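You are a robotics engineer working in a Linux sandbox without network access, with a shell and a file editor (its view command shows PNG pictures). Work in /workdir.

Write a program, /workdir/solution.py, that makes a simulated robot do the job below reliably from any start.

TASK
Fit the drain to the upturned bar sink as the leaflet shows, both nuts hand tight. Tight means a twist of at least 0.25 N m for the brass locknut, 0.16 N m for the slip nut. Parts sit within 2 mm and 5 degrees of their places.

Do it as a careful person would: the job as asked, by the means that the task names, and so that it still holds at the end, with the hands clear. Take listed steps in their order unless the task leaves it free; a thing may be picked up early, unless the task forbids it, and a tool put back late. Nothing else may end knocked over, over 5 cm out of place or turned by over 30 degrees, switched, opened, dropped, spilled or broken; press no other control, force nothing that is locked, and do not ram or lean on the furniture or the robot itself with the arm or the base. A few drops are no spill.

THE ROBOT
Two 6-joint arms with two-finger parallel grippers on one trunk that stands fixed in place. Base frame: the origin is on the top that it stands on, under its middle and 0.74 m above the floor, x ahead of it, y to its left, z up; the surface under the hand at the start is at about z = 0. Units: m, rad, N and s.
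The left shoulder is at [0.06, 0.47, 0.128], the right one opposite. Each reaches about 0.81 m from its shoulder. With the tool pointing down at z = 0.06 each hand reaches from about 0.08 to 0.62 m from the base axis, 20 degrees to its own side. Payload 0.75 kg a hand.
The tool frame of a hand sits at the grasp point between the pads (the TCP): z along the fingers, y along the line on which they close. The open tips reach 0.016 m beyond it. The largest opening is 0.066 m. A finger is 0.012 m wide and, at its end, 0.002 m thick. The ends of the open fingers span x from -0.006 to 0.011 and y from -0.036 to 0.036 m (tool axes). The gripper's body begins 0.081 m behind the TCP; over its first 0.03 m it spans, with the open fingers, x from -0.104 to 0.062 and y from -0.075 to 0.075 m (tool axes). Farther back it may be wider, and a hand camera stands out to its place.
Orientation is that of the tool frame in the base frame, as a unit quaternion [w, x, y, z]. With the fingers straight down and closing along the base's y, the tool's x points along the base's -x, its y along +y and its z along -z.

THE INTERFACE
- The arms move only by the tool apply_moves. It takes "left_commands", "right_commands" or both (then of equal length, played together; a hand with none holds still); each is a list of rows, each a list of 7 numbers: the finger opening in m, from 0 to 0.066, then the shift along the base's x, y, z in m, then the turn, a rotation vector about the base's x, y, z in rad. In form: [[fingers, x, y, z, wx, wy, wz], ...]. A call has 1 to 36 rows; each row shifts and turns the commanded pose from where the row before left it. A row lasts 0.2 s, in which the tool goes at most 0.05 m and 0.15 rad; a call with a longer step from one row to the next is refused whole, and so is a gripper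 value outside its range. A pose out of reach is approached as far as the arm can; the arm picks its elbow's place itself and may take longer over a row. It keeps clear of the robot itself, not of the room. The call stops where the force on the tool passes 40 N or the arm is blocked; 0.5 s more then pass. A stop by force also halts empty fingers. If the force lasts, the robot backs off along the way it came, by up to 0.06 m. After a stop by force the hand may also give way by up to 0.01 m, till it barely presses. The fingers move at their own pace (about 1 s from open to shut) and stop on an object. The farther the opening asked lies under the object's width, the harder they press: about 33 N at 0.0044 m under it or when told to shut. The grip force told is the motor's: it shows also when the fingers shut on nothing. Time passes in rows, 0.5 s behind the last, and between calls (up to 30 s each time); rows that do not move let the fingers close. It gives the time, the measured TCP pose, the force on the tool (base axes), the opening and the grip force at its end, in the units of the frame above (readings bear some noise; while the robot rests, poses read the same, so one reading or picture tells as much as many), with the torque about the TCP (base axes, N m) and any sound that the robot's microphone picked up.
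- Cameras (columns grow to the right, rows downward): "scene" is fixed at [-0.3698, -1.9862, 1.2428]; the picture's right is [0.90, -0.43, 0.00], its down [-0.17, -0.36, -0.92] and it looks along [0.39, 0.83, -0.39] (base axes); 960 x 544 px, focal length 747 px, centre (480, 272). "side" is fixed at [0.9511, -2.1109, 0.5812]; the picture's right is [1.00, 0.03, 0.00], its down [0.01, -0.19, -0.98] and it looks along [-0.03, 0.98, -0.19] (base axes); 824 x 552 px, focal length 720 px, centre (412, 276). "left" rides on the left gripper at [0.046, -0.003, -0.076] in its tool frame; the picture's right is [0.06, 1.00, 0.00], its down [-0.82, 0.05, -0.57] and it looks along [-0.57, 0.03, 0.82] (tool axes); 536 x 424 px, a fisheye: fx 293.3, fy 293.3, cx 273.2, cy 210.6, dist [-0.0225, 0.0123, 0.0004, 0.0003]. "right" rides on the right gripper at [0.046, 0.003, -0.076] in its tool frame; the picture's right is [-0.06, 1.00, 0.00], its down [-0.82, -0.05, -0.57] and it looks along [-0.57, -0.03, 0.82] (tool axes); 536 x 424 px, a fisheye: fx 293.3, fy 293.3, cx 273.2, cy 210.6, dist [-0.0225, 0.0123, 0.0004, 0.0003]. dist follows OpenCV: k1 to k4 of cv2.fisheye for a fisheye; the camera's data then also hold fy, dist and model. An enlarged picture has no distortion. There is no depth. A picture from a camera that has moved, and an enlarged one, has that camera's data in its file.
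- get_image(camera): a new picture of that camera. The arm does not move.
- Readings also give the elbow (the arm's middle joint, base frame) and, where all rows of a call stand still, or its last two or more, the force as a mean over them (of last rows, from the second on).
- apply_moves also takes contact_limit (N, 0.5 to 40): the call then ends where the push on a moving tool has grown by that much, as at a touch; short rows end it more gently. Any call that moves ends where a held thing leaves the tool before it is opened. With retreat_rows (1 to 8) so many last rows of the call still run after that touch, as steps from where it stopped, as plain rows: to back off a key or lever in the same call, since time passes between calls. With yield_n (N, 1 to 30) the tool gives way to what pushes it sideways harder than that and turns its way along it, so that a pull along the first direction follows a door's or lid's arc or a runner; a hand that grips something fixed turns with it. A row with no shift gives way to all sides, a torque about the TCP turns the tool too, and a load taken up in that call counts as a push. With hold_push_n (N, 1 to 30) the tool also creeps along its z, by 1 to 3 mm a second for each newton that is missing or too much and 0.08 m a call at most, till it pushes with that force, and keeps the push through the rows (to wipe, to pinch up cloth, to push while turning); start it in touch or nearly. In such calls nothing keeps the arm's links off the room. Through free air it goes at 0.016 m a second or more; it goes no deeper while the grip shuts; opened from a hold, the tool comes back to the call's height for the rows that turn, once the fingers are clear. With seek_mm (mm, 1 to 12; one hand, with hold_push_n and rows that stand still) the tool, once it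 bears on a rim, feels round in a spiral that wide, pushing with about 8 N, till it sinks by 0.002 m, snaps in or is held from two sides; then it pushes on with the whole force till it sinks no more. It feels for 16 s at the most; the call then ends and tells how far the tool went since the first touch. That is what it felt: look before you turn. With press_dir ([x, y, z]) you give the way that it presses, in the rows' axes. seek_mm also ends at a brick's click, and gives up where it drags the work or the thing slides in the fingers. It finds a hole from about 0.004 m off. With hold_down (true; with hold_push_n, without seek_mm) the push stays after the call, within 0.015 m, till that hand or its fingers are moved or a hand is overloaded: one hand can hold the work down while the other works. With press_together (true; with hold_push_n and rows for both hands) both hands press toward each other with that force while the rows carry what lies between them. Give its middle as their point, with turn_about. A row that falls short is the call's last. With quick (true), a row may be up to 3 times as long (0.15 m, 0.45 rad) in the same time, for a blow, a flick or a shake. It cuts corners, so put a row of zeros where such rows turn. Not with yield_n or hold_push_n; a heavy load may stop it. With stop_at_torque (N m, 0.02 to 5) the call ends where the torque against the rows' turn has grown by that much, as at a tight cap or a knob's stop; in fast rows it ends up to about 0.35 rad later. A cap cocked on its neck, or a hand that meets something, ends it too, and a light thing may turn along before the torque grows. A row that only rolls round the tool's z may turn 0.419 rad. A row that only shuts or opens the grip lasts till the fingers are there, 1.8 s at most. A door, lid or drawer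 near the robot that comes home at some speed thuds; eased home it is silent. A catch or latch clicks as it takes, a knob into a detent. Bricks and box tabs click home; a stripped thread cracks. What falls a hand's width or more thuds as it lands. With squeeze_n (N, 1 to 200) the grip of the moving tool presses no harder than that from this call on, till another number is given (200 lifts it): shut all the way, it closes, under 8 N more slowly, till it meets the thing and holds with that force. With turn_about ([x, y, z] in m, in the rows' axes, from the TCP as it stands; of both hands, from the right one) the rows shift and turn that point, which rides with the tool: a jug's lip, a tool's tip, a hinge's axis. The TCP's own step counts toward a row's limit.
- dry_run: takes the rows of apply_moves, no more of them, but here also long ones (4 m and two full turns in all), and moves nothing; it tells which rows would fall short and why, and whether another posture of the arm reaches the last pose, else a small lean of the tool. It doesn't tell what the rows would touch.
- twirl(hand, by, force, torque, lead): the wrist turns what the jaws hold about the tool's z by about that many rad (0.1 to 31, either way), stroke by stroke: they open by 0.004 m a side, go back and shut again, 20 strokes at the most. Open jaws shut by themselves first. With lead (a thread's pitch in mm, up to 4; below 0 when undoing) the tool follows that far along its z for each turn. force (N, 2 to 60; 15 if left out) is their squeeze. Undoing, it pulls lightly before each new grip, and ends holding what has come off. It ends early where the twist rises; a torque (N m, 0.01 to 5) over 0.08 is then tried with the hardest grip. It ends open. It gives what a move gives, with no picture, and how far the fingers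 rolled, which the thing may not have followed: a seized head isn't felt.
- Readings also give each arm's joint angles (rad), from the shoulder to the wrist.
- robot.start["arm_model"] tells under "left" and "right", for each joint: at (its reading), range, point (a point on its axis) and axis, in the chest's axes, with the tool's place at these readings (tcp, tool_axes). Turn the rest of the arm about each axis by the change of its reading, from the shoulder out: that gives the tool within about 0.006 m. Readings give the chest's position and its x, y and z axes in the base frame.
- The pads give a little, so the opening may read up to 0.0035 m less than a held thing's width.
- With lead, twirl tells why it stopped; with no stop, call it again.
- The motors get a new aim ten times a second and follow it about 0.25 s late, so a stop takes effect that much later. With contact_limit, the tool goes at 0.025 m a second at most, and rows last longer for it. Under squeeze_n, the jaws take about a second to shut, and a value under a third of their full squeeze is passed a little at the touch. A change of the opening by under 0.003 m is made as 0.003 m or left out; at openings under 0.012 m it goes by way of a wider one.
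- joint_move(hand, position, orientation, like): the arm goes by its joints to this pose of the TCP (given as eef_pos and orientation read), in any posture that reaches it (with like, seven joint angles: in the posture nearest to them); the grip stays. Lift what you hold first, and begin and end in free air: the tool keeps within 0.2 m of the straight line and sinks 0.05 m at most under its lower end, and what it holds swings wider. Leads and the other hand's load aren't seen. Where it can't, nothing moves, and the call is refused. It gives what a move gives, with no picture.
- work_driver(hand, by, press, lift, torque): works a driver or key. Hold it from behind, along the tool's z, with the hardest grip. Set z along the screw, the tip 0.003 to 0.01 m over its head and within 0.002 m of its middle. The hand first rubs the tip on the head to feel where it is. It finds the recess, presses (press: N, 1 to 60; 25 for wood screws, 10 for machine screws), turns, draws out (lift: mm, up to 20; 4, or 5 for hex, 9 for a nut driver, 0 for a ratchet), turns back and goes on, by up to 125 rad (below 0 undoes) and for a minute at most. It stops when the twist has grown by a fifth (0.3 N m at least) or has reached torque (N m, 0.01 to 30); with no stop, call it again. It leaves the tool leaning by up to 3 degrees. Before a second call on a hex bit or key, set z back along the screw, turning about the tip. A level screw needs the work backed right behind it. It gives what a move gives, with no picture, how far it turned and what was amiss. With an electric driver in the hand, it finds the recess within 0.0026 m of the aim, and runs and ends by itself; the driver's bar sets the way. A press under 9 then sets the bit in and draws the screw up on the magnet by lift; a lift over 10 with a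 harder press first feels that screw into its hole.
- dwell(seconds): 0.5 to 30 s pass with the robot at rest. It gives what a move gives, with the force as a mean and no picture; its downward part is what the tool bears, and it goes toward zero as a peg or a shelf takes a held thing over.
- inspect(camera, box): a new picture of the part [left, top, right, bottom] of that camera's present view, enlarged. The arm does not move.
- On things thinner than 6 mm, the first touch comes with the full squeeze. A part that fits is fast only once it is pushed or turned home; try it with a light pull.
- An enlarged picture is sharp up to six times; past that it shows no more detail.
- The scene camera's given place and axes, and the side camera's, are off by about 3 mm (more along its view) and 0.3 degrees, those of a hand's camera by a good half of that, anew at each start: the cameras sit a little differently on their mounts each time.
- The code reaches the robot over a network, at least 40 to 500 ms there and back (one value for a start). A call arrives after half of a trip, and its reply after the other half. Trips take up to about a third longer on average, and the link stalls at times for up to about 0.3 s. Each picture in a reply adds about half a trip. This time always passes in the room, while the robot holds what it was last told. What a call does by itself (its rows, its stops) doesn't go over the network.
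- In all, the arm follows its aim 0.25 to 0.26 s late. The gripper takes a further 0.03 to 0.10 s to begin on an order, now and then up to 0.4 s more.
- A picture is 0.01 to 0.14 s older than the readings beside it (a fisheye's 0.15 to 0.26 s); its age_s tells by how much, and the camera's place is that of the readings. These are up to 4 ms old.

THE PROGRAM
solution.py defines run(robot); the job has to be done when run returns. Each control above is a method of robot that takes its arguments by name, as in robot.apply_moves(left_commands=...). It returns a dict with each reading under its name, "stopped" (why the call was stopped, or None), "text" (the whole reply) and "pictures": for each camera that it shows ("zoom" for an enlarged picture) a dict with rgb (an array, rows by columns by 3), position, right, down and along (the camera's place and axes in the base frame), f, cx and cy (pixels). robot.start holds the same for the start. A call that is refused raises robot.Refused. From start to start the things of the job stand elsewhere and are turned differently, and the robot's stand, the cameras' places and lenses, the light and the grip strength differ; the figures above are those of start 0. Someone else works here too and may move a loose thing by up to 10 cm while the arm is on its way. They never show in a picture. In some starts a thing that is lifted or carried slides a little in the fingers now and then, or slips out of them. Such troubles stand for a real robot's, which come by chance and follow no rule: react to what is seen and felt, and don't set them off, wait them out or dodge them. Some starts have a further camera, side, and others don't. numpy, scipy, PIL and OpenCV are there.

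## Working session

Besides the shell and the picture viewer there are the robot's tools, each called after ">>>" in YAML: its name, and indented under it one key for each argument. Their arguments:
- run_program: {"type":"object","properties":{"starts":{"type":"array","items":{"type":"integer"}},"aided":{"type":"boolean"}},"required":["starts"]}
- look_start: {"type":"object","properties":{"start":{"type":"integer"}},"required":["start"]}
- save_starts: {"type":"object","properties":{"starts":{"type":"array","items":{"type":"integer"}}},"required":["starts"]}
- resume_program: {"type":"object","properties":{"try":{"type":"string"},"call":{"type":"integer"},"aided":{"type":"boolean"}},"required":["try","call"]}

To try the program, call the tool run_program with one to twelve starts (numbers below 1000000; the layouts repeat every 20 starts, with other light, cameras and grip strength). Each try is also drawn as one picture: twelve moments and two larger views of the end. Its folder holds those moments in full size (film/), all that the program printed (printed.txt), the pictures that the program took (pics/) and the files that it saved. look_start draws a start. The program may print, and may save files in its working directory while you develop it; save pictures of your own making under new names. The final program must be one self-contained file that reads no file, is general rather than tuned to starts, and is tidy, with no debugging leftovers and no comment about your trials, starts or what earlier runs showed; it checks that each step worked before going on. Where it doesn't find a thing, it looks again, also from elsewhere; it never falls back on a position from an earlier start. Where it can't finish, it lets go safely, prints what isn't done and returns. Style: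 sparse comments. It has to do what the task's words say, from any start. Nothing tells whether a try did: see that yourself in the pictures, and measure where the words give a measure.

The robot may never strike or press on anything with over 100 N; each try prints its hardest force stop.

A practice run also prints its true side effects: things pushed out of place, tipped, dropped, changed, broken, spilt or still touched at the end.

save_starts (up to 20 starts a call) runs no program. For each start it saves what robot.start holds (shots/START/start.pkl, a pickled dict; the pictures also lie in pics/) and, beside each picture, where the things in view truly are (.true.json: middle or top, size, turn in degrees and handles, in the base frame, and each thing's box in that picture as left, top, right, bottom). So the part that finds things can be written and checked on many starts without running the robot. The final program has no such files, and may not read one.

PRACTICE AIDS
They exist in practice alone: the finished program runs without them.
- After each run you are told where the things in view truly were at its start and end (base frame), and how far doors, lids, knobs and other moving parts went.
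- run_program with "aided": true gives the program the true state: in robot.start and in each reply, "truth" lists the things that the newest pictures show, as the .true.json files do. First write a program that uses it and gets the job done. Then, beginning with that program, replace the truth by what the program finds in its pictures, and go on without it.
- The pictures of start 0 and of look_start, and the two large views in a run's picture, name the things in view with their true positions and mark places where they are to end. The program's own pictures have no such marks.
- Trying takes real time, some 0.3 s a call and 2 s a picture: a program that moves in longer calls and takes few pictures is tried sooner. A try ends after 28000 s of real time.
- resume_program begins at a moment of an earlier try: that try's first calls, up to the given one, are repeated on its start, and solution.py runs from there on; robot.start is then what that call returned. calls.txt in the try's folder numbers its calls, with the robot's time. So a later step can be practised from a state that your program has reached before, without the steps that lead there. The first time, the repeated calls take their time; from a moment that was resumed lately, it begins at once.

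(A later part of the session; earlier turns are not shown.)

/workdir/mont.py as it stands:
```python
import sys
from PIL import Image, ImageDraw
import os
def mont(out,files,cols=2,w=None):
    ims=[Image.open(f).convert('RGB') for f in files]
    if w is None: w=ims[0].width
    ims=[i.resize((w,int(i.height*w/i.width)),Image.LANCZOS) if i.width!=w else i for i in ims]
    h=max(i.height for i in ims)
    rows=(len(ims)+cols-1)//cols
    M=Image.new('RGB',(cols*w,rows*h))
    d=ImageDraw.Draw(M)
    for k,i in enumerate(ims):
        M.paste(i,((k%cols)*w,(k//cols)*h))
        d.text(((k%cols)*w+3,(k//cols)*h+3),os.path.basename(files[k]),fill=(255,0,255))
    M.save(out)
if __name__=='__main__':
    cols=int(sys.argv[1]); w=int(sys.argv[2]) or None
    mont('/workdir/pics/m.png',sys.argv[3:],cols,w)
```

View /workdir/pics/m.png

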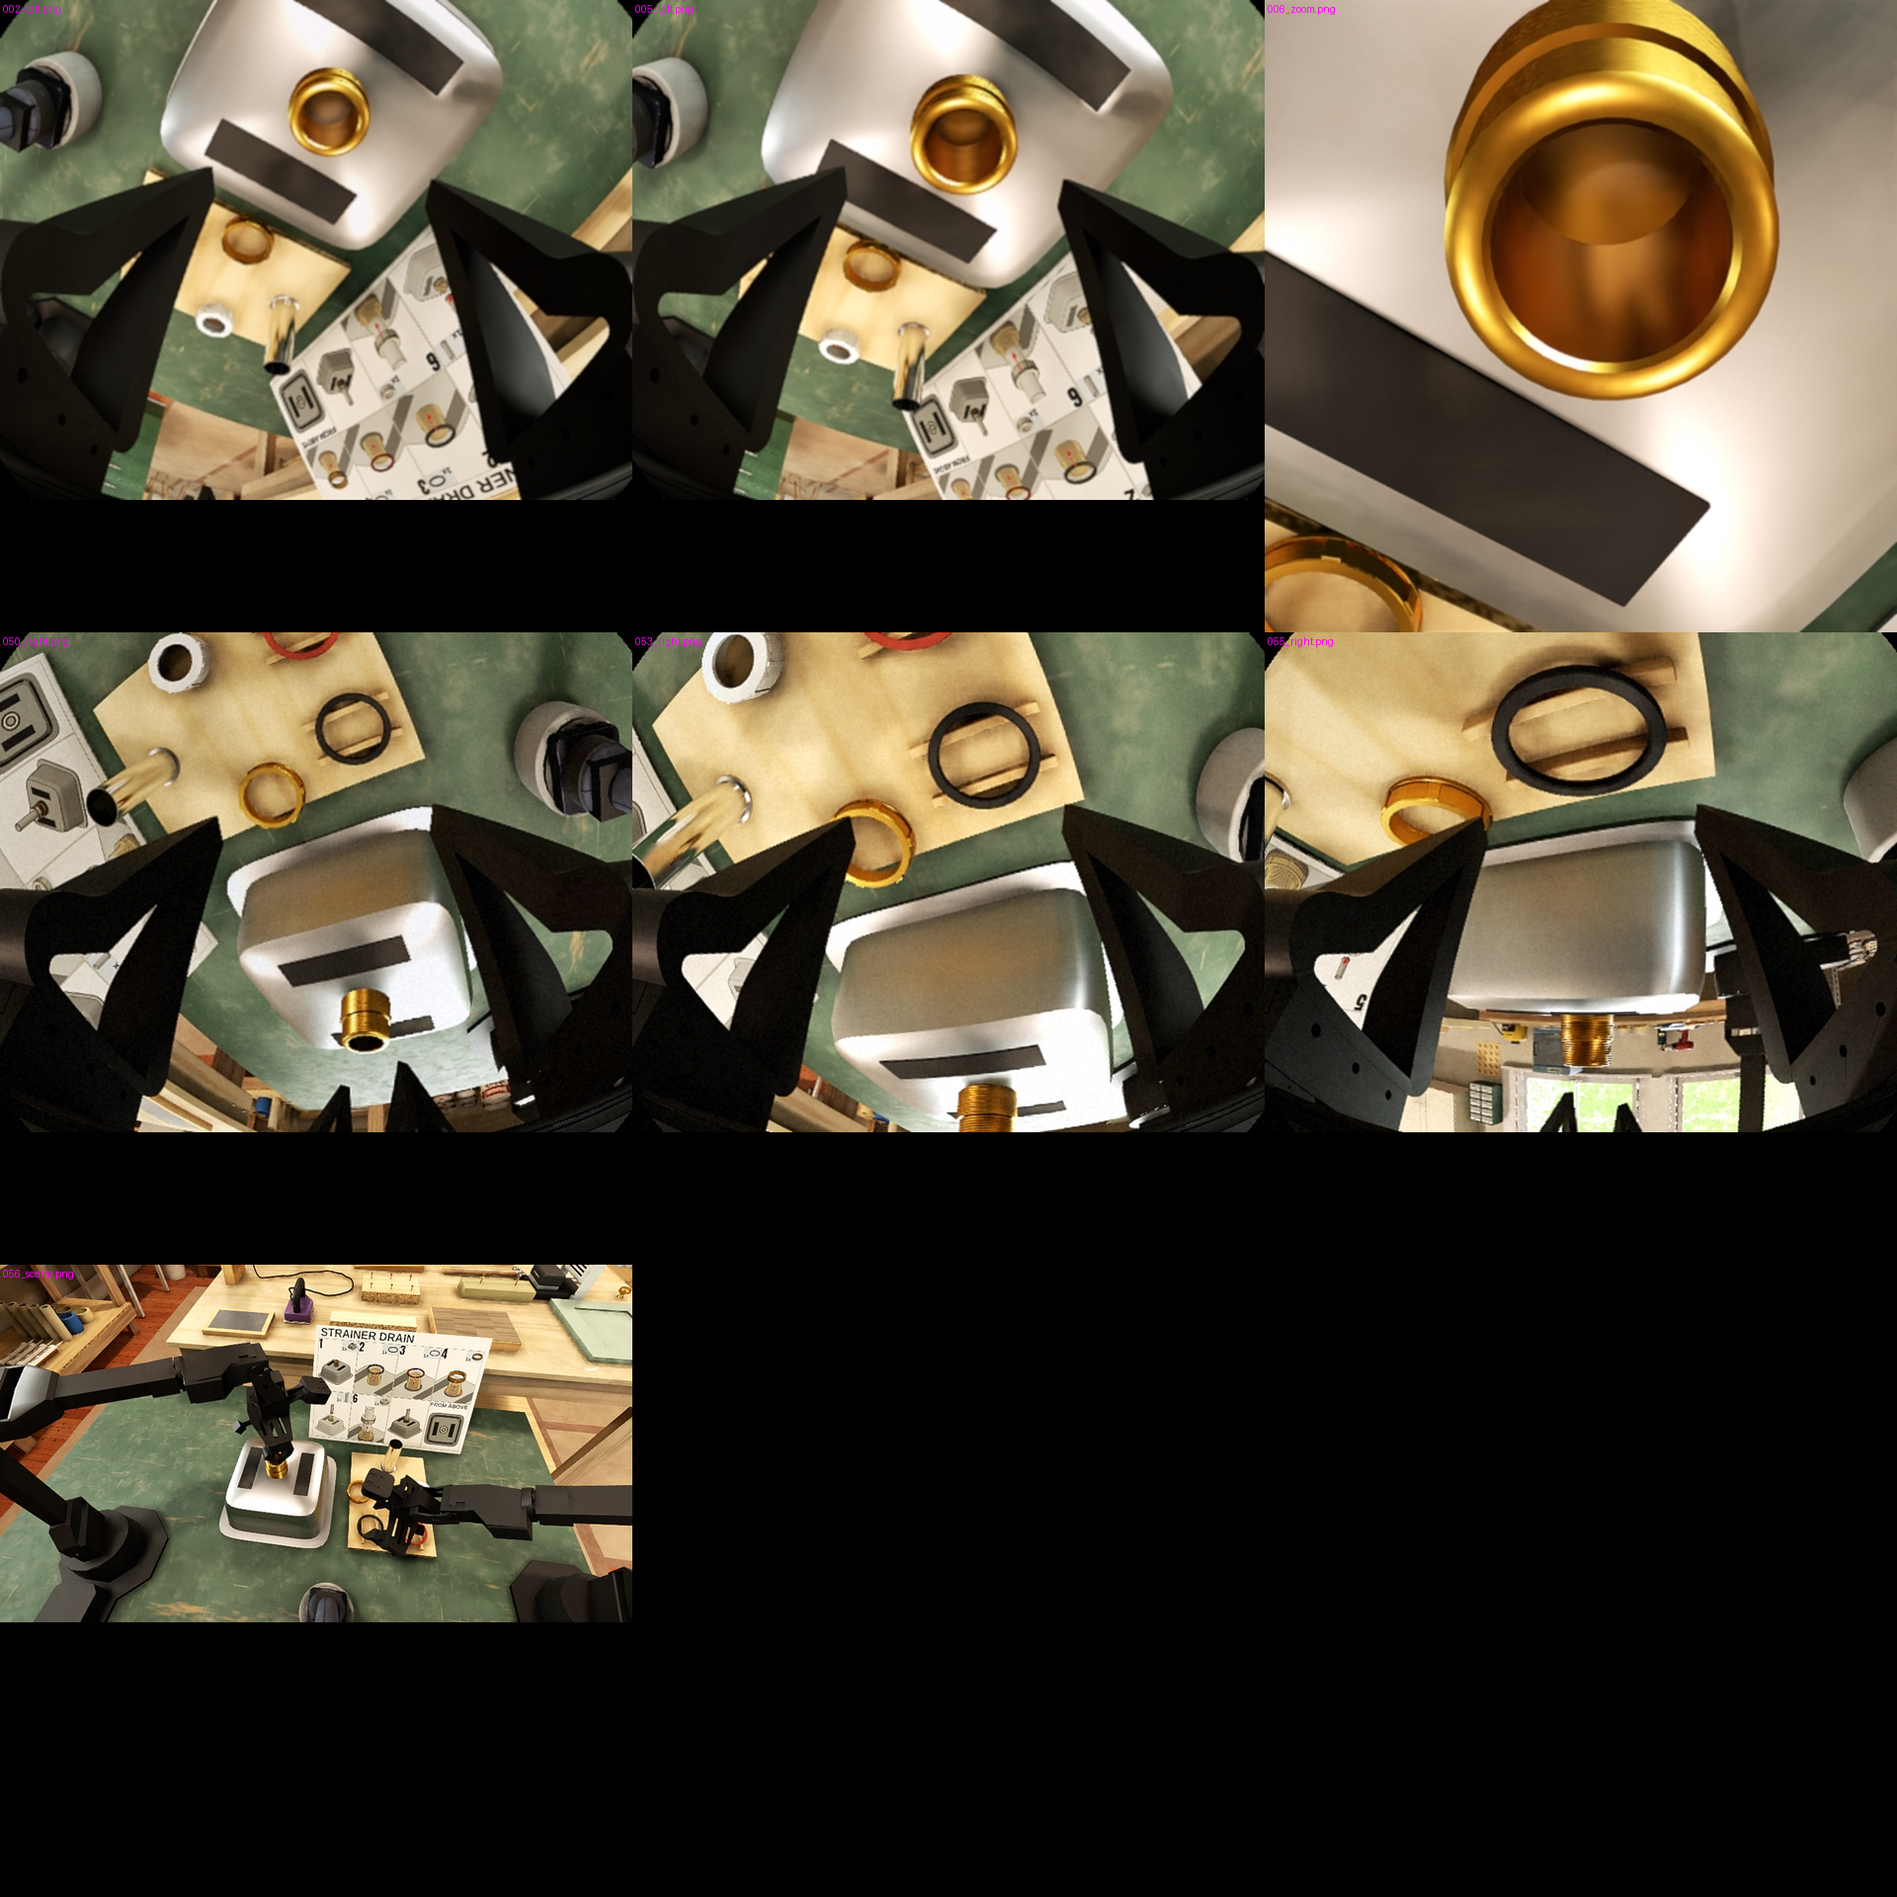

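```bash
cd /workdir; mkdir -p dev; cat > dev/base0.py <<'E'
import numpy as np, pickle, time
from scipy.spatial.transform import Rotation as Rot
np.set_printoptions(precision=4,suppress=True,linewidth=200)
LOG=[]
J=[0,1,3,4,5,6]
def T_(R,p):
    T=np.eye(4);T[:3,:3]=R;T[:3,3]=p;return T
def pose(r,h):
    q=r[h+'_orientation']
    return T_(Rot.from_quat([q[1],q[2],q[3],q[0]]).as_matrix(),r[h+'_eef_pos'])
def down(yaw,tilt=0,roll=0):
    return Rot.from_euler('z',yaw).as_matrix()@Rot.from_euler('y',-tilt).as_matrix()@np.diag([-1.,1,-1])@Rot.from_euler('z',roll).as_matrix()
class Kin:
    def __init__(s,start,h):
        m=start['arm_model'][h]
        s.at=np.array(m['at'])[J];s.ax=np.array(m['axis'])[J];s.ax/=np.linalg.norm(s.ax,axis=1)[:,None]
        s.pt=np.array(m['point'])[J]+[0,0,0.128];s.rng=np.array(m['range'])[J]
        s.T0=T_(Rot.from_matrix(np.array(m['tool_axes']).T).as_matrix(),np.array(m['tcp'])+[0,0,0.128])
    def fk(s,q,jac=False):
        T=np.eye(4);A=[];P=[]
        for i in range(6):
            A.append(T[:3,:3]@s.ax[i]);P.append(T[:3,:3]@s.pt[i]+T[:3,3])
            R=Rot.from_rotvec(s.ax[i]*(q[i]-s.at[i])).as_matrix()
            T=T@T_(R,s.pt[i]-R@s.pt[i])
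        T=T@s.T0
        if jac:
            A=np.array(A);return T,np.vstack([np.cross(A,T[:3,3]-np.array(P)).T,A.T])
        return T
    def ik(s,T,q):
        q=np.array(q,float)
        for _ in range(60):
            F,Jm=s.fk(q,True)
            e=np.r_[T[:3,3]-F[:3,3],Rot.from_matrix(T[:3,:3]@F[:3,:3].T).as_rotvec()]
            if np.abs(e).max()<1e-6:break
            d=np.linalg.solve(Jm.T@Jm+1e-5*np.eye(6),Jm.T@e)
            q+=d*min(1,0.3/np.abs(d).max())
        return q
class Dev:
    def __init__(s,robot):
        s.robot=robot;s.cmd={h:pose(robot.start,h) for h in('left','right')}
        s.kin={h:Kin(robot.start,h) for h in s.cmd};s.r=robot.start
        s.truth={t['name']:t for t in robot.start.get('truth',[])}
        LOG.append(('start',robot.start))
    def q(s,h): return np.array(s.r[h+'_joint angles'])[J]
    def go(s,h,T,g=0.066,v=0.03,still=0,quiet=False,**k):
        T0=s.cmd[h]
        d=T[:3,3]-T0[:3,3]; w=Rot.from_matrix(T[:3,:3]@T0[:3,:3].T).as_rotvec()
        n=int(max(1,np.ceil(np.linalg.norm(d)/v),np.ceil(np.linalg.norm(w)/0.12)))
        rows=[[g,*(d/n),*(w/n)]]*n+[[g,0,0,0,0,0,0]]*still
        s.r=r=s.robot.apply_moves(**{h+'_commands':[[float(x) for x in a] for a in rows]},**k)
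        s.cmd[h]=T.copy()
        M=pose(r,h)
        LOG.append(('move',h,T.copy(),r))
        if not quiet:print(h,'t',r['time_s'],'cmd',T[:3,3],'err mm',(M-T)[:3,3]*1000,'F',r[h+'_force'],r['stopped'])
        return r
    def pic(s,h,zoom=None,rad=0.045):
        r=s.robot.get_image(camera=h);LOG.append(('pic',h,r))
        if zoom is not None:
            p=r['pictures'][h]
            d=np.array(zoom)-p['position'];x,y,z=d@p['right'],d@p['down'],d@p['along']
            rr=np.hypot(x,y);k=p['f']*(np.arctan2(rr,z)/rr if 'dist' in p else 1/z)
            u,v=p['cx']+k*x,p['cy']+k*y;w=p['f']*rad/np.linalg.norm(d)
            H,W=p['rgb'].shape[:2]
            b=[int(max(0,u-w*W/H)),int(max(0,v-w)),int(min(W,u+w*W/H)),int(min(H,v+w))]
            try:
                z=s.robot.inspect(camera=h,box=b);LOG.append(('zoom',h,z,b))
            except s.robot.Refused as e: print('refused',e)
        return r
    def save(s): pickle.dump(LOG,open('log.pkl','wb'))
E
cat > dev/e1.py <<'E'
def run(robot):
    D=Dev(robot);t=D.truth
    s=np.array(t['upturned bar sink']['centre']); s[2]=0.151
    yl=np.arctan2(s[1]-0.47,s[0]-0.06)
    T=T_(down(yl),s+[0,0,0.07]);D.go('left',T)
    K=D.kin['left'];q0=K.ik(T,D.q('left'))
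    for j in range(6):
        for a in [8,16,24,32,40,32,24,16,8,0,-8,-16,-8,0]:
            q=q0.copy();q[j]+=a*0.001
            D.go('left',K.fk(q),quiet=True)
        D.pic('left')
    for tilt,roll,dz,back in [(0,0,.03,0),(0,0,0.12,0),(0,1.5,.06,0),(0,-1.5,.06,0),(0,2.8,.06,0),(0,0,.06,0),(.4,0,.03,0.02),(.8,0,.0,.06),(-.4,0,.08,0)]:
        R=down(yl,tilt,roll)
        D.go('left',T_(R,s+[0,0,dz]-back*np.array([np.cos(yl),np.sin(yl),0])))
        D.pic('left',s-[0,0,0.02],0.045)
    D.go('left',T_(down(0),[0.3,0.4,0.25]))
    for n in ['drain gasket','friction washer','slip nut','brass locknut','flanged tailpiece']:
        g=np.array(t[n]['centre']);yr=np.arctan2(g[1]+0.47,g[0]-0.06)
        top=t[n]['foot_top_z'][1]
        D.go('right',T_(down(yr),[g[0],g[1],0.17]))
        for tilt,dz in [(0,0.045),(0.5,0.04)]:
            D.go('right',T_(down(yr,tilt),np.array([g[0],g[1],top+dz])))
            D.pic('right',g,0.05)
        D.go('right',T_(down(yr),[g[0],g[1],0.17]))
    g=np.array(t['flanged tailpiece']['centre']);yr=np.arctan2(g[1]+0.47,g[0]-0.06)
    u=np.array([np.cos(yr),np.sin(yr),0])
    D.go('right',T_(down(yr,0.6),g-0.06*u+[0,0,0.11]))
    D.go('right',T_(down(yr,0.6),g-0.06*u+[0,0,0.03]));D.pic('right',g-[0,0,0.045],0.03)
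    D.go('right',T_(down(yr,0.6),g-0.06*u+[0,0,0.15]))
    yr=np.arctan2(s[1]+0.47,s[0]-0.06)
    D.go('right',T_(down(yr,0.8),s+[0,0,0.06]));D.pic('right',s-[0,0,0.02],0.045)
    D.go('right',T_(down(yr,0.8),s+[0,-0.03,0.03]));D.pic('right',s-[0,0,0.02],0.045)
    D.pic('scene',s-[0,0,0.04],0.1)
    D.save()
E
cat dev/base0.py dev/e1.py > solution.py
```

```text
(no output)
```

>>> run_program:
  starts: [9,13]
  aided: true

```text
start 9: the program ran to its end; ended at 173 s after 172 calls; force stops 0; side effects: none; picture: runs/005_start9/film.png
truly, at the start (base frame, m): drain gasket middle [0.183, -0.079, 0.023], turned -88.0 degrees; friction washer middle [0.185, -0.175, 0.022], turned -88.0 degrees; flanged tailpiece middle [0.357, -0.122, 0.058], turned -88.0 degrees; brass locknut middle [0.271, -0.05, 0.019], turned 171.0 degrees; slip nut middle [0.288, -0.196, 0.022], turned -174.0 degrees; drain parts board middle [0.267, -0.125, 0.01], turned -88.0 degrees; sink drain leaflet middle [0.531, -0.111, 0.133], turned -90.0 degrees; screen panel middle [0.76, 0.37, 0.149], turned -90.0 degrees; upturned bar sink middle [0.252, 0.14, 0.076], turned -90.0 degrees
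truly, at the end (base frame, m): drain gasket middle [0.183, -0.079, 0.023], turned -88.0 degrees; friction washer middle [0.185, -0.175, 0.022], turned -88.0 degrees; flanged tailpiece middle [0.357, -0.122, 0.058], turned -88.0 degrees; brass locknut middle [0.271, -0.05, 0.019], turned 171.0 degrees; slip nut middle [0.288, -0.196, 0.022], turned -174.0 degrees; upturned bar sink middle [0.252, 0.14, 0.076], turned -90.0 degrees; drain parts board middle [0.267, -0.125, 0.01], turned -88.0 degrees; sink drain leaflet middle [0.531, -0.111, 0.133], turned -90.0 degrees
.7   ] F [3.9, -5.6, 0.9] None
left t 116.8 cmd [0.252 0.14  0.231] err mm [ 3.   1.3 -0.9] F [-6.2, 10.0, -4.6] None
left t 118.6 cmd [0.3  0.4  0.25] err mm [ -42.4 -258.1  -21.1] F [3.7, -5.9, 5.4] None
right t 121.5 cmd [ 0.183 -0.079  0.17 ] err mm [-0.4 -4.7 -0.3] F [-2.4, -8.3, -2.9] None
right t 123.1 cmd [ 0.183 -0.079  0.07 ] err mm [-1.  -0.9  6.1] F [-0.5, 0.9, 3.4] None
right t 125.7 cmd [ 0.183 -0.079  0.065] err mm [-1.6 -3.  -8.3] F [3.3, 8.1, -2.7] None
right t 128.3 cmd [ 0.183 -0.079  0.17 ] err mm [-1.1 -4.3  0.9] F [-3.3, -8.9, -3.4] None
right t 129.9 cmd [ 0.185 -0.175  0.17 ] err mm [ 0.3  1.9 -5.3] F [3.2, 8.9, 2.1] None
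right t 131.5 cmd [ 0.185 -0.175  0.068] err mm [-1.2 -0.9  7.7] F [-0.6, 0.7, 3.7] None
right t 134.0 cmd [ 0.185 -0.175  0.063] err mm [-1.  -2.4 -2.9] F [4.6, 7.5, -2.8] None
right t 136.6 cmd [ 0.185 -0.175  0.17 ] err mm [-2.4 -5.6  2.7] F [-2.9, -6.9, -2.8] None
right t 138.2 cmd [ 0.288 -0.196  0.17 ] err mm [-4.3 -1.3  3. ] F [-5.9, -6.4, -2.6] None
right t 139.8 cmd [ 0.288 -0.196  0.076] err mm [-0.3 -0.3  6.3] F [0.4, 0.7, 4.0] None
right t 142.4 cmd [ 0.288 -0.196  0.071] err mm [-2.3 -2.3 -5.1] F [5.0, 7.0, -1.0] None
right t 145.0 cmd [ 0.288 -0.196  0.17 ] err mm [-1.4 -2.2  1.6] F [-5.0, -5.5, -2.5] None
right t 146.8 cmd [ 0.271 -0.05   0.17 ] err mm [ 0.5 -3.9  0.4] F [-4.6, -10.5, -4.5] None
right t 148.3 cmd [ 0.271 -0.05   0.07 ] err mm [-0.8 -3.1  3.7] F [1.3, 1.5, 4.9] None
right t 150.9 cmd [ 0.271 -0.05   0.065] err mm [ -1.7  -3.6 -14.2] F [4.2, 8.8, -2.8] None
right t 153.5 cmd [ 0.271 -0.05   0.17 ] err mm [-1.  -4.4  0.4] F [-5.0, -10.5, -3.3] None
right t 155.1 cmd [ 0.357 -0.122  0.17 ] err mm [ -1.9   3.8 -13.3] F [8.4, 9.4, 2.2] None
right t 156.1 cmd [ 0.357 -0.122  0.157] err mm [ -0.4   2.1 -10. ] F [6.4, 9.0, 1.8] None
right t 158.6 cmd [ 0.357 -0.122  0.152] err mm [ -1.7   0.6 -12.1] F [6.3, 8.4, 0.4] None
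right t 161.2 cmd [ 0.357 -0.122  0.17 ] err mm [-2.4 -2.2  0.8] F [-7.1, -7.9, -4.0] None
right t 163.0 cmd [ 0.318  -0.1676  0.168 ] err mm [-0.4498  0.4386 -7.2   ] F [4.3, 6.5, 0.4] None
right t 164.4 cmd [ 0.318  -0.1676  0.088 ] err mm [-1.7498 -0.0614  5.5   ] F [0.6, -0.4, 4.2] None
right t 166.8 cmd [ 0.318  -0.1676  0.208 ] err mm [ -1.5498  -1.3614 -14.3   ] F [2.1, -0.5, -5.4] None
right t 169.1 cmd [0.252 0.14  0.211] err mm [  22.3 -103.3    0. ] F [-4.8, -19.6, -5.0] None
right t 171.1 cmd [0.252 0.11  0.181] err mm [ 19.7 -92.9 -16.5] F [4.5, 10.5, 0.0] None

start 13: the program ran to its end; ended at 133 s after 172 calls; force stops 0; side effects: none; picture: runs/005_start13/film.png
truly, at the start (base frame, m): drain gasket middle [0.261, -0.074, 0.023], turned -86.0 degrees; friction washer middle [0.268, -0.17, 0.022], turned -86.0 degrees; flanged tailpiece middle [0.437, -0.11, 0.058], turned -86.0 degrees; brass locknut middle [0.359, -0.067, 0.019], turned -86.0 degrees; slip nut middle [0.394, -0.194, 0.022], turned 92.0 degrees; upturned bar sink middle [0.352, 0.14, 0.076], turned -90.0 degrees; drain parts board middle [0.348, -0.116, 0.01], turned -86.0 degrees; sink drain leaflet middle [0.605, -0.097, 0.133], turned -87.0 degrees
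truly, at the end (base frame, m): drain gasket middle [0.261, -0.074, 0.023], turned -86.0 degrees; friction washer middle [0.268, -0.17, 0.022], turned -86.0 degrees; flanged tailpiece middle [0.437, -0.11, 0.058], turned -86.0 degrees; brass locknut middle [0.359, -0.067, 0.019], turned -86.0 degrees; slip nut middle [0.394, -0.194, 0.022], turned 92.0 degrees; upturned bar sink middle [0.352, 0.14, 0.076], turned -90.0 degrees; drain parts board middle [0.348, -0.116, 0.01], turned -86.0 degrees; sink drain leaflet middle [0.605, -0.097, 0.133], turned -87.0 degrees
4 1.7   ] F [5.2, -5.7, -0.3] None
left t 90.9 cmd [0.352 0.14  0.231] err mm [ 2.6  1.6 -0.7] F [-14.3, 15.7, -12.8] None
left t 92.0 cmd [0.3  0.4  0.25] err mm [  51.7 -248.6  -29.2] F [11.5, -13.8, 6.5] None
right t 94.6 cmd [ 0.261 -0.074  0.17 ] err mm [-1.8 -6.2  0.1] F [-3.8, -7.8, -1.6] None
right t 96.0 cmd [ 0.261 -0.074  0.07 ] err mm [-0.7 -2.8  5.8] F [1.1, 1.0, 3.9] None
right t 97.7 cmd [ 0.261 -0.074  0.065] err mm [ -3.   -4.8 -10.4] F [3.9, 8.9, -2.2] None
right t 99.6 cmd [ 0.261 -0.074  0.17 ] err mm [-2.  -2.8  1.3] F [-4.5, -9.0, -2.8] None
right t 101.0 cmd [ 0.268 -0.17   0.17 ] err mm [-1.2  0.7 -6.4] F [5.4, 7.7, 0.5] None
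right t 102.4 cmd [ 0.268 -0.17   0.068] err mm [-0.4 -3.   5.3] F [0.5, 1.1, 2.4] None
right t 104.2 cmd [ 0.268 -0.17   0.063] err mm [-2.8 -4.1 -4.6] F [4.3, 6.7, -2.6] None
right t 106.0 cmd [ 0.268 -0.17   0.17 ] err mm [-2.7 -4.5  0.3] F [-3.4, -7.5, -3.0] None
right t 107.6 cmd [ 0.394 -0.194  0.17 ] err mm [-4.1 -3.7  0.5] F [-7.3, -6.1, -3.2] None
right t 109.1 cmd [ 0.394 -0.194  0.076] err mm [-1.8 -2.3  6.3] F [0.9, -0.1, 3.5] None
right t 110.9 cmd [ 0.394 -0.194  0.071] err mm [-3.3 -3.4 -9.7] F [6.4, 5.3, -1.4] None
right t 112.7 cmd [ 0.394 -0.194  0.17 ] err mm [-3.3 -3.5  0. ] F [-7.5, -5.9, -2.8] None
right t 114.2 cmd [ 0.359 -0.067  0.17 ] err mm [-1.9 -4.7 -0.1] F [-7.1, -10.4, -3.7] None
right t 115.6 cmd [ 0.359 -0.067  0.07 ] err mm [-0.5 -3.3  4.1] F [0.0, 0.8, 3.6] None
right t 117.4 cmd [ 0.359 -0.067  0.065] err mm [ -3.5  -5.  -15.9] F [5.7, 8.2, -2.3] None
right t 119.2 cmd [ 0.359 -0.067  0.17 ] err mm [-1.4 -3.2 -1.1] F [-7.3, -10.4, -4.0] None
right t 120.4 cmd [ 0.437 -0.11   0.17 ] err mm [-1.7 -1.  -0.2] F [-9.6, -8.9, -5.0] None
right t 121.2 cmd [ 0.437 -0.11   0.157] err mm [-0.7 -1.  -3.3] F [4.6, 5.2, 3.1] None
right t 123.0 cmd [ 0.437 -0.11   0.152] err mm [ -1.3  -1.3 -16.4] F [8.8, 7.6, 0.6] None
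right t 124.7 cmd [ 0.437 -0.11   0.17 ] err mm [-2.  -2.4 -1.6] F [-10.1, -9.5, -3.9] None
right t 126.3 cmd [ 0.3936 -0.1514  0.168 ] err mm [ -1.8065  -1.8632 -11.5   ] F [6.8, 6.5, 1.0] None
right t 127.5 cmd [ 0.3936 -0.1514  0.088 ] err mm [-2.7065 -2.7632  7.4   ] F [-0.4, 1.1, 4.4] None
right t 129.1 cmd [ 0.3936 -0.1514  0.208 ] err mm [ -2.6065  -2.4632 -17.3   ] F [1.1, 1.5, -5.1] None
right t 131.5 cmd [0.352 0.14  0.211] err mm [  5.8 -63.4  -2.9] F [-6.6, -10.7, -4.0] None
right t 132.7 cmd [0.352 0.11  0.181] err mm [  4.7 -60.8 -14.1] F [4.7, 8.2, 1.2] None
```

```bash
cd /workdir; grep "^left" runs/005_start9/printed.txt | cut -c1-150; cat > dev/a1.py <<'E'
import sys;sys.path.insert(0,'/workdir/dev')
from base0 import *
for st in (9,13):
    L=pickle.load(open(f'/workdir/runs/005_start{st}/log.pkl','rb'))
    S=L[0][1];K={h:Kin(S,h) for h in('left','right')}
    res=[]
    for k,e in enumerate(L):
        if e[0]!='move':continue
        _,h,T,r=e
        q=np.array(r[h+'_joint angles'])[J];M=pose(r,h)
        F=K[h].fk(q);res.append((F-M)[:3,3]*1000)
        qc=K[h].ik(T,q)
        if st==9 and k<50: print(k,qc,np.round((q-qc)*1000))
        if np.linalg.norm((M-T)[:3,3])>0.05 and st==9: print([l for l in r['text'].split('\n') if ':' not in l[:24] or 'joint' in l])
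    print(np.std(res,0),np.mean(res,0))
E
python3 dev/a1.py
```

```text
left t 3.3 cmd [0.252 0.14  0.221] err mm [-0.5  4.1 -0.9] F [-4.5, 6.6, -3.0] None
left t 89.1 cmd [0.252 0.14  0.181] err mm [-0.4  0.4  3.6] F [1.5, -2.4, 2.8] None
left t 91.5 cmd [0.252 0.14  0.271] err mm [-1.   2.2 -0.5] F [-3.7, 6.6, -5.4] None
left t 95.7 cmd [0.252 0.14  0.211] err mm [-1.2 -0.9  6.2] F [1.0, -1.2, 4.5] None
left t 102.2 cmd [0.252 0.14  0.211] err mm [-0.3  1.2  0.5] F [-4.4, 7.6, -4.5] None
left t 106.6 cmd [0.252 0.14  0.211] err mm [0.5 1.6 2.1] F [-1.4, 0.8, 0.5] None
left t 108.4 cmd [0.252 0.14  0.211] err mm [1.6 2.  1.8] F [-1.0, 3.5, -1.1] None
left t 110.8 cmd [0.2419 0.1573 0.181 ] err mm [ 2.7579  0.213  -5.    ] F [4.6, -6.6, 2.6] None
left t 113.2 cmd [0.2218 0.1919 0.151 ] err mm [ 2.9736  0.7391 -0.7   ] F [3.9, -5.6, 0.9] None
left t 116.8 cmd [0.252 0.14  0.231] err mm [ 3.   1.3 -0.9] F [-6.2, 10.0, -4.6] None
left t 118.6 cmd [0.3  0.4  0.25] err mm [ -42.4 -258.1  -21.1] F [3.7, -5.9, 5.4] None
1 [ 1.0439  0.075   1.5024  0.0001  1.565  -0.0008] [ -6. -10.  16.   2.  -3.   3.]
2 [ 1.0519  0.075   1.5024  0.0001  1.565  -0.0008] [-3. -3.  4.  2. -3.  3.]
3 [ 1.0599  0.075   1.5024  0.0001  1.565  -0.0008] [-4. -3. -1. -2.  1. -1.]
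4 [ 1.0679  0.075   1.5024  0.0001  1.565  -0.0008] [-3. -3. -1. -0.  1.  1.]
5 [ 1.0759  0.075   1.5024  0.0001  1.565  -0.0008] [ 1. -3. -1. -2.  1.  3.]
6 [ 1.0839  0.075   1.5024  0.0001  1.565  -0.0008] [-4. -3. -1. -0.  1.  3.]
7 [ 1.0759  0.075   1.5024  0.0001  1.565  -0.0008] [ 4. -2. -1. -2. -1.  1.]
8 [ 1.0679  0.075   1.5024  0.0001  1.565  -0.0008] [ 2. -2. -1. -0.  1. -1.]
9 [ 1.0599  0.075   1.5024  0.0001  1.565  -0.0008] [ 5. -2. -1. -3.  1. -2.]
10 [ 1.0519  0.075   1.5024  0.0001  1.565  -0.0008] [ 0. -2. -1. -0.  1. -4.]
11 [ 1.0439  0.075   1.5024  0.0001  1.565  -0.0008] [ 1. -2. -1. -2.  1. -2.]
12 [ 1.0359  0.075   1.5024  0.0001  1.565  -0.0008] [ 4. -2. -1. -2. -1. -2.]
13 [ 1.0279  0.075   1.5024  0.0001  1.565  -0.0008] [ 0. -2. -1.  2. -1. -6.]
14 [ 1.0359  0.075   1.5024  0.0001  1.565  -0.0008] [-5. -2.  1. -0. -1. -2.]
15 [ 1.0439  0.075   1.5024  0.0001  1.565  -0.0008] [-6. -2.  1. -0. -1. -1.]
17 [ 1.0439  0.083   1.5024  0.0001  1.565  -0.0008] [ -6. -10.   1.   2.  -3.  -4.]
18 [ 1.0439  0.091   1.5024  0.0001  1.565  -0.0008] [ -4. -11.   1.   2.  -3.  -2.]
19 [ 1.0439  0.099   1.5024  0.0001  1.565  -0.0008] [ -2. -12.   1.   2.  -3.  -2.]
20 [ 1.0439  0.107   1.5024  0.0001  1.565  -0.0008] [ -2. -11.   1.   2.  -3.  -2.]
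21 [ 1.0439  0.115   1.5024  0.0001  1.565  -0.0008] [-2. -7.  1. -0. -3. -2.]
22 [ 1.0439  0.107   1.5024  0.0001  1.565  -0.0008] [-2.  1.  2.  2. -5. -2.]
23 [ 1.0439  0.099   1.5024  0.0001  1.565  -0.0008] [ 0.  9.  4. -0. -5. -2.]
24 [ 1.0439  0.091   1.5024  0.0001  1.565  -0.0008] [ 0. 17.  2.  2. -1. -2.]
25 [ 1.0439  0.083   1.5024  0.0001  1.565  -0.0008] [ 1. 23.  2. -0. -1. -1.]
26 [ 1.0439  0.075   1.5024  0.0001  1.565  -0.0008] [ 1. 28.  2. -0.  1. -1.]
27 [ 1.0439  0.067   1.5024  0.0001  1.565  -0.0008] [ 1. 26.  2. -0.  1. -2.]
28 [ 1.0439  0.059   1.5024  0.0001  1.565  -0.0008] [ 1. 25.  1. -0.  1. -2.]
29 [ 1.0439  0.067   1.5024  0.0001  1.565  -0.0008] [ 1. 13.  1. -0. -3. -2.]
30 [ 1.0439  0.075   1.5024  0.0001  1.565  -0.0008] [ 1.  5.  1. -0. -1. -1.]
32 [ 1.0439  0.075   1.5104  0.0001  1.565  -0.0008] [ 1.  5. -2. -0. -5. -2.]
33 [ 1.0439  0.075   1.5184  0.0001  1.565  -0.0008] [ 1.  5. -5. -0. -5. -1.]
34 [ 1.0439  0.075   1.5264  0.0001  1.565  -0.0008] [ 1.  5. -8. -0. -3. -1.]
35 [ 1.0439  0.075   1.5344  0.0001  1.565  -0.0008] [ 1.  5. -3.  2. -3. -1.]
36 [ 1.0439  0.075   1.5424  0.0001  1.565  -0.0008] [ 1.  5. -4. -2. -5. -2.]
37 [ 1.0439  0.075   1.5344  0.0001  1.565  -0.0008] [ 1.  5.  4. -2.  1. -2.]
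38 [ 1.0439  0.075   1.5264  0.0001  1.565  -0.0008] [ 1.  5.  1. -2.  2. -1.]
39 [ 1.0439  0.075   1.5184  0.0001  1.565  -0.0008] [ 1.  5.  7. -0.  2. -1.]
40 [ 1.0439  0.075   1.5104  0.0001  1.565  -0.0008] [ 1.  5.  8. -2.  2. -2.]
41 [ 1.0439  0.075   1.5024  0.0001  1.565  -0.0008] [ 1.  5.  4. -2.  2. -1.]
42 [ 1.0439  0.075   1.4944  0.0001  1.565  -0.0008] [ 1.  5.  7. -0.  2. -1.]
43 [ 1.0439  0.075   1.4864  0.0001  1.565  -0.0008] [ 1.  5.  8. -2.  2. -2.]
44 [ 1.0439  0.075   1.4944  0.0001  1.565  -0.0008] [ 1.  5. -0. -2.  2. -2.]
45 [ 1.0439  0.075   1.5024  0.0001  1.565  -0.0008] [ 1.  4. -5. -2. -1. -2.]
47 [ 1.0439  0.075   1.5024  0.0081  1.565  -0.0008] [ 1.  4. -3. -6. -1. -2.]
48 [ 1.0439  0.075   1.5024  0.0161  1.565  -0.0008] [ 0.  5. -3. -2. -1. -2.]
49 [ 1.0439  0.075   1.5024  0.0241  1.565  -0.0008] [ 0.  4. -3. -5. -1. -2.]
['left_joint angles: [1.028, 0.384, 0.0, 1.1, 0.0, 2.089, 3.063]', 'left hand out of reach, approached as far as the arm can: row 1 (row 1: joint 6 at its end (1 is at the shoulder); short by 0.024 m and 0.105 rad)', 'right_joint angles: [0.665, -0.058, 0.0, 1.538, 0.002, 1.669, 0.663]', "left joints allow a turn about the tool's z of: [6.109, 0.0]"]
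['left_joint angles: [1.016, 0.379, 0.0, 1.11, -0.003, 2.082, 3.063]', 'right_joint angles: [1.176, 0.211, 0.0, 1.525, -0.028, 0.677, 0.086]', 'right hand out of reach, approached as far as the arm can: row 8 (row 8: the arm would meet the other arm; short by 0.011 m and 0.017 rad)', "right joints allow a turn about the tool's z of: [0.0, -3.142]", 'the left wrist leant on something, up to 13 N']
['left_joint angles: [1.023, 0.377, 0.0, 1.11, -0.003, 2.084, 3.063]', 'right_joint angles: [1.159, 0.195, 0.0, 1.693, 0.01, 0.548, 0.01]', "right joints allow a turn about the tool's z of: [2.967, -2.967]", 'the left wrist leant on something, up to 13 N']
[0.2783 0.2231 0.2829] [0.0045 0.0195 0.0025]
[0.2692 0.2779 0.3174] [-0.0286  0.0995 -0.0183]
```

```bash
cd /workdir; python3 mont.py 4 480 $(ls runs/005_start9/pics/*zoom.png | sed -n '1p;7,8p;10,22p')
```

```text
(no output)
```

View /workdir/pics/m.png

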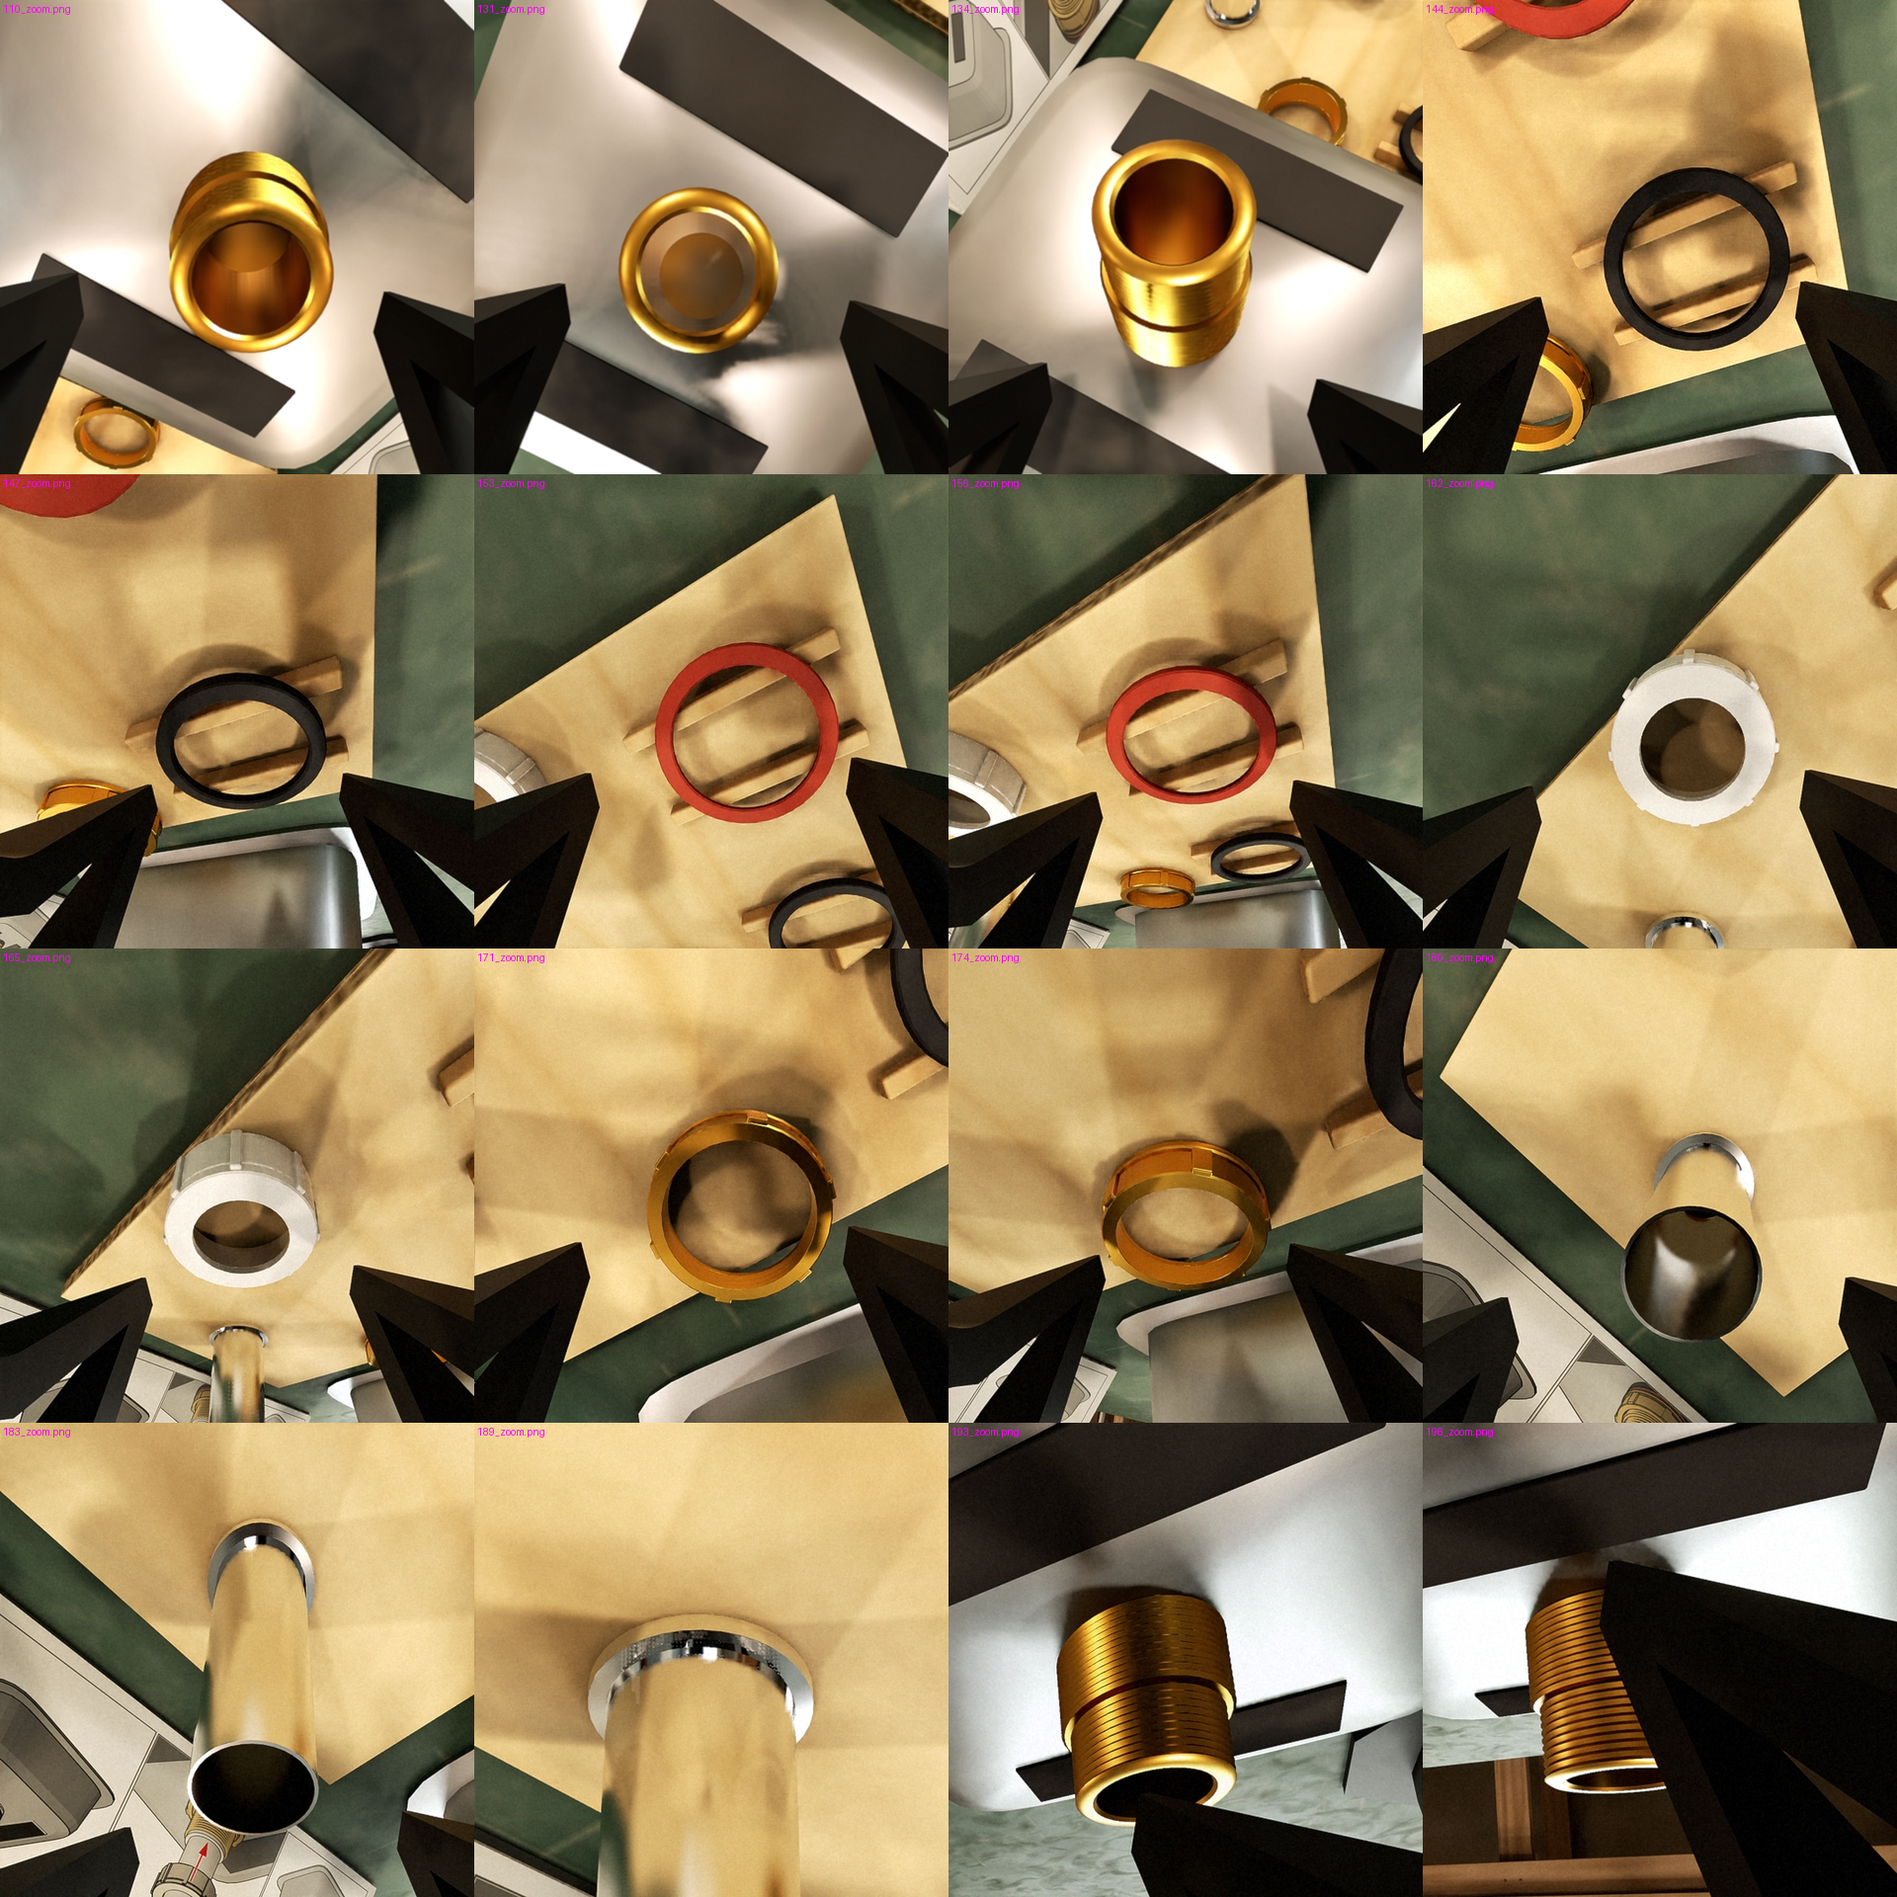

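```bash
cd /workdir
cat > dev/cam0.py <<'E'
import numpy as np, json, cv2
from PIL import Image
class Cam:
    def __init__(s,p):
        s.R=np.array([p['right'],p['down'],p['along']],float).T
        U,_,V=np.linalg.svd(s.R);s.R=U@V
        s.p=np.array(p['position'],float);s.f=p['f'];s.c=np.array([p['cx'],p['cy']],float)
        s.k=np.array(p['dist']) if p.get('model')=='fisheye' else None
        s.rgb=p['rgb'];s.T=np.eye(4);s.T[:3,:3]=s.R;s.T[:3,3]=s.p
    def pix(s,X):
        r=np.hypot(X[...,0],X[...,1])+1e-12
        if s.k is None: g=1/X[...,2]
        else:
            t=np.arctan2(r,X[...,2]);t2=t*t;g=t*(1+t2*(s.k[0]+t2*(s.k[1]+t2*(s.k[2]+t2*s.k[3]))))/r
        return s.c+s.f*X[...,:2]*g[...,None]
    def project(s,P): return s.pix((np.array(P)-s.p)@s.R)
    def rayc(s,uv):
        x=(np.array(uv,float)-s.c)/s.f;r=np.hypot(x[...,0],x[...,1])+1e-12
        if s.k is None:t=np.arctan(r)
        else:
            t=r.copy()
            for _ in range(6):t2=t*t;t=r/(1+t2*(s.k[0]+t2*(s.k[1]+t2*(s.k[2]+t2*s.k[3]))))
        return np.concatenate([x*(np.sin(t)/r)[...,None],np.cos(t)[...,None]],-1)
    def hit(s,uv,z):
        d=s.rayc(uv)@s.R.T
        return s.p+d*((z-s.p[2])/d[...,2])[...,None]
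def load(f):
    p=json.load(open(f.replace('.png','.json')));p['rgb']=np.array(Image.open(f).convert('RGB'));return Cam(p)
E
python3 - <<'E'
import sys;sys.path.insert(0,'/workdir/dev')
from cam0 import *
np.set_printoptions(precision=4,suppress=True,linewidth=200)
import glob
for f in sorted(glob.glob('/workdir/runs/005_start9/pics/*zoom.json'))[:3]: print(open(f).read(), Image.open(f.replace('json','png')).size)
c=load('/workdir/runs/003_start9/pics/011_zoom.png')
k=1.5
pts=np.array([[1410-1280,421-362],[1503-1280,431-362],[1310-1280,718-362],[1782-1280,462-362],[1877-1280,472-362]])*k
for z in (0.1,0.105,0.11): print(z,c.hit(pts,z)-[0.252,0.14,0])
pts=np.array([[1516-1280,507-362],[1664-1280,507-362],[1537-1280,507-362],[1644-1280,507-362],[1590-1280,448-362]])*k
print(c.hit(pts,0.15)-[0.252,0.14,0])
E
python3 mont.py 3 0 $(ls runs/005_start13/pics/*zoom.png | sed -n '21,23p')
```

```text
{"position": [0.2242, 0.1787, 0.2585], "right": [0.8322, 0.5545, 0.0014], "down": [0.4521, -0.68, 0.5772], "along": [0.321, -0.4797, -0.8166], "f": 518.9, "cx": 262.0, "cy": 438.9, "age_s": 0.172} (536, 536)
{"position": [0.2238, 0.18, 0.347], "right": [0.8314, 0.5556, 0.002], "down": [0.4532, -0.6803, 0.5759], "along": [0.3213, -0.478, -0.8175], "f": 882.2, "cx": 266.6, "cy": 662.5, "age_s": 0.185} (536, 536)
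{"position": [0.2877, 0.1668, 0.2905], "right": [0.6129, -0.7901, -0.0094], "down": [-0.6364, -0.5007, 0.5867], "along": [-0.4683, -0.3536, -0.8097], "f": 633.4, "cx": 265.5, "cy": 538.2, "age_s": 0.161} (536, 536)
0.1 [[ 0.0583  0.0804  0.1   ]
 [ 0.0585  0.0496  0.1   ]
 [-0.0513  0.0802  0.1   ]
 [ 0.0586 -0.0414  0.1   ]
 [ 0.0588 -0.072   0.1   ]]
0.105 [[ 0.0548  0.0785  0.105 ]
 [ 0.055   0.048   0.105 ]
 [-0.0539  0.0783  0.105 ]
 [ 0.055  -0.0422  0.105 ]
 [ 0.0553 -0.0725  0.105 ]]
0.11 [[ 0.0513  0.0766  0.11  ]
 [ 0.0514  0.0464  0.11  ]
 [-0.0564  0.0764  0.11  ]
 [ 0.0515 -0.043   0.11  ]
 [ 0.0517 -0.073   0.11  ]]
[[-0.0028  0.0234  0.15  ]
 [ 0.003  -0.0185  0.15  ]
 [-0.0019  0.0174  0.15  ]
 [ 0.0022 -0.0129  0.15  ]
 [ 0.0206  0.007   0.15  ]]
```

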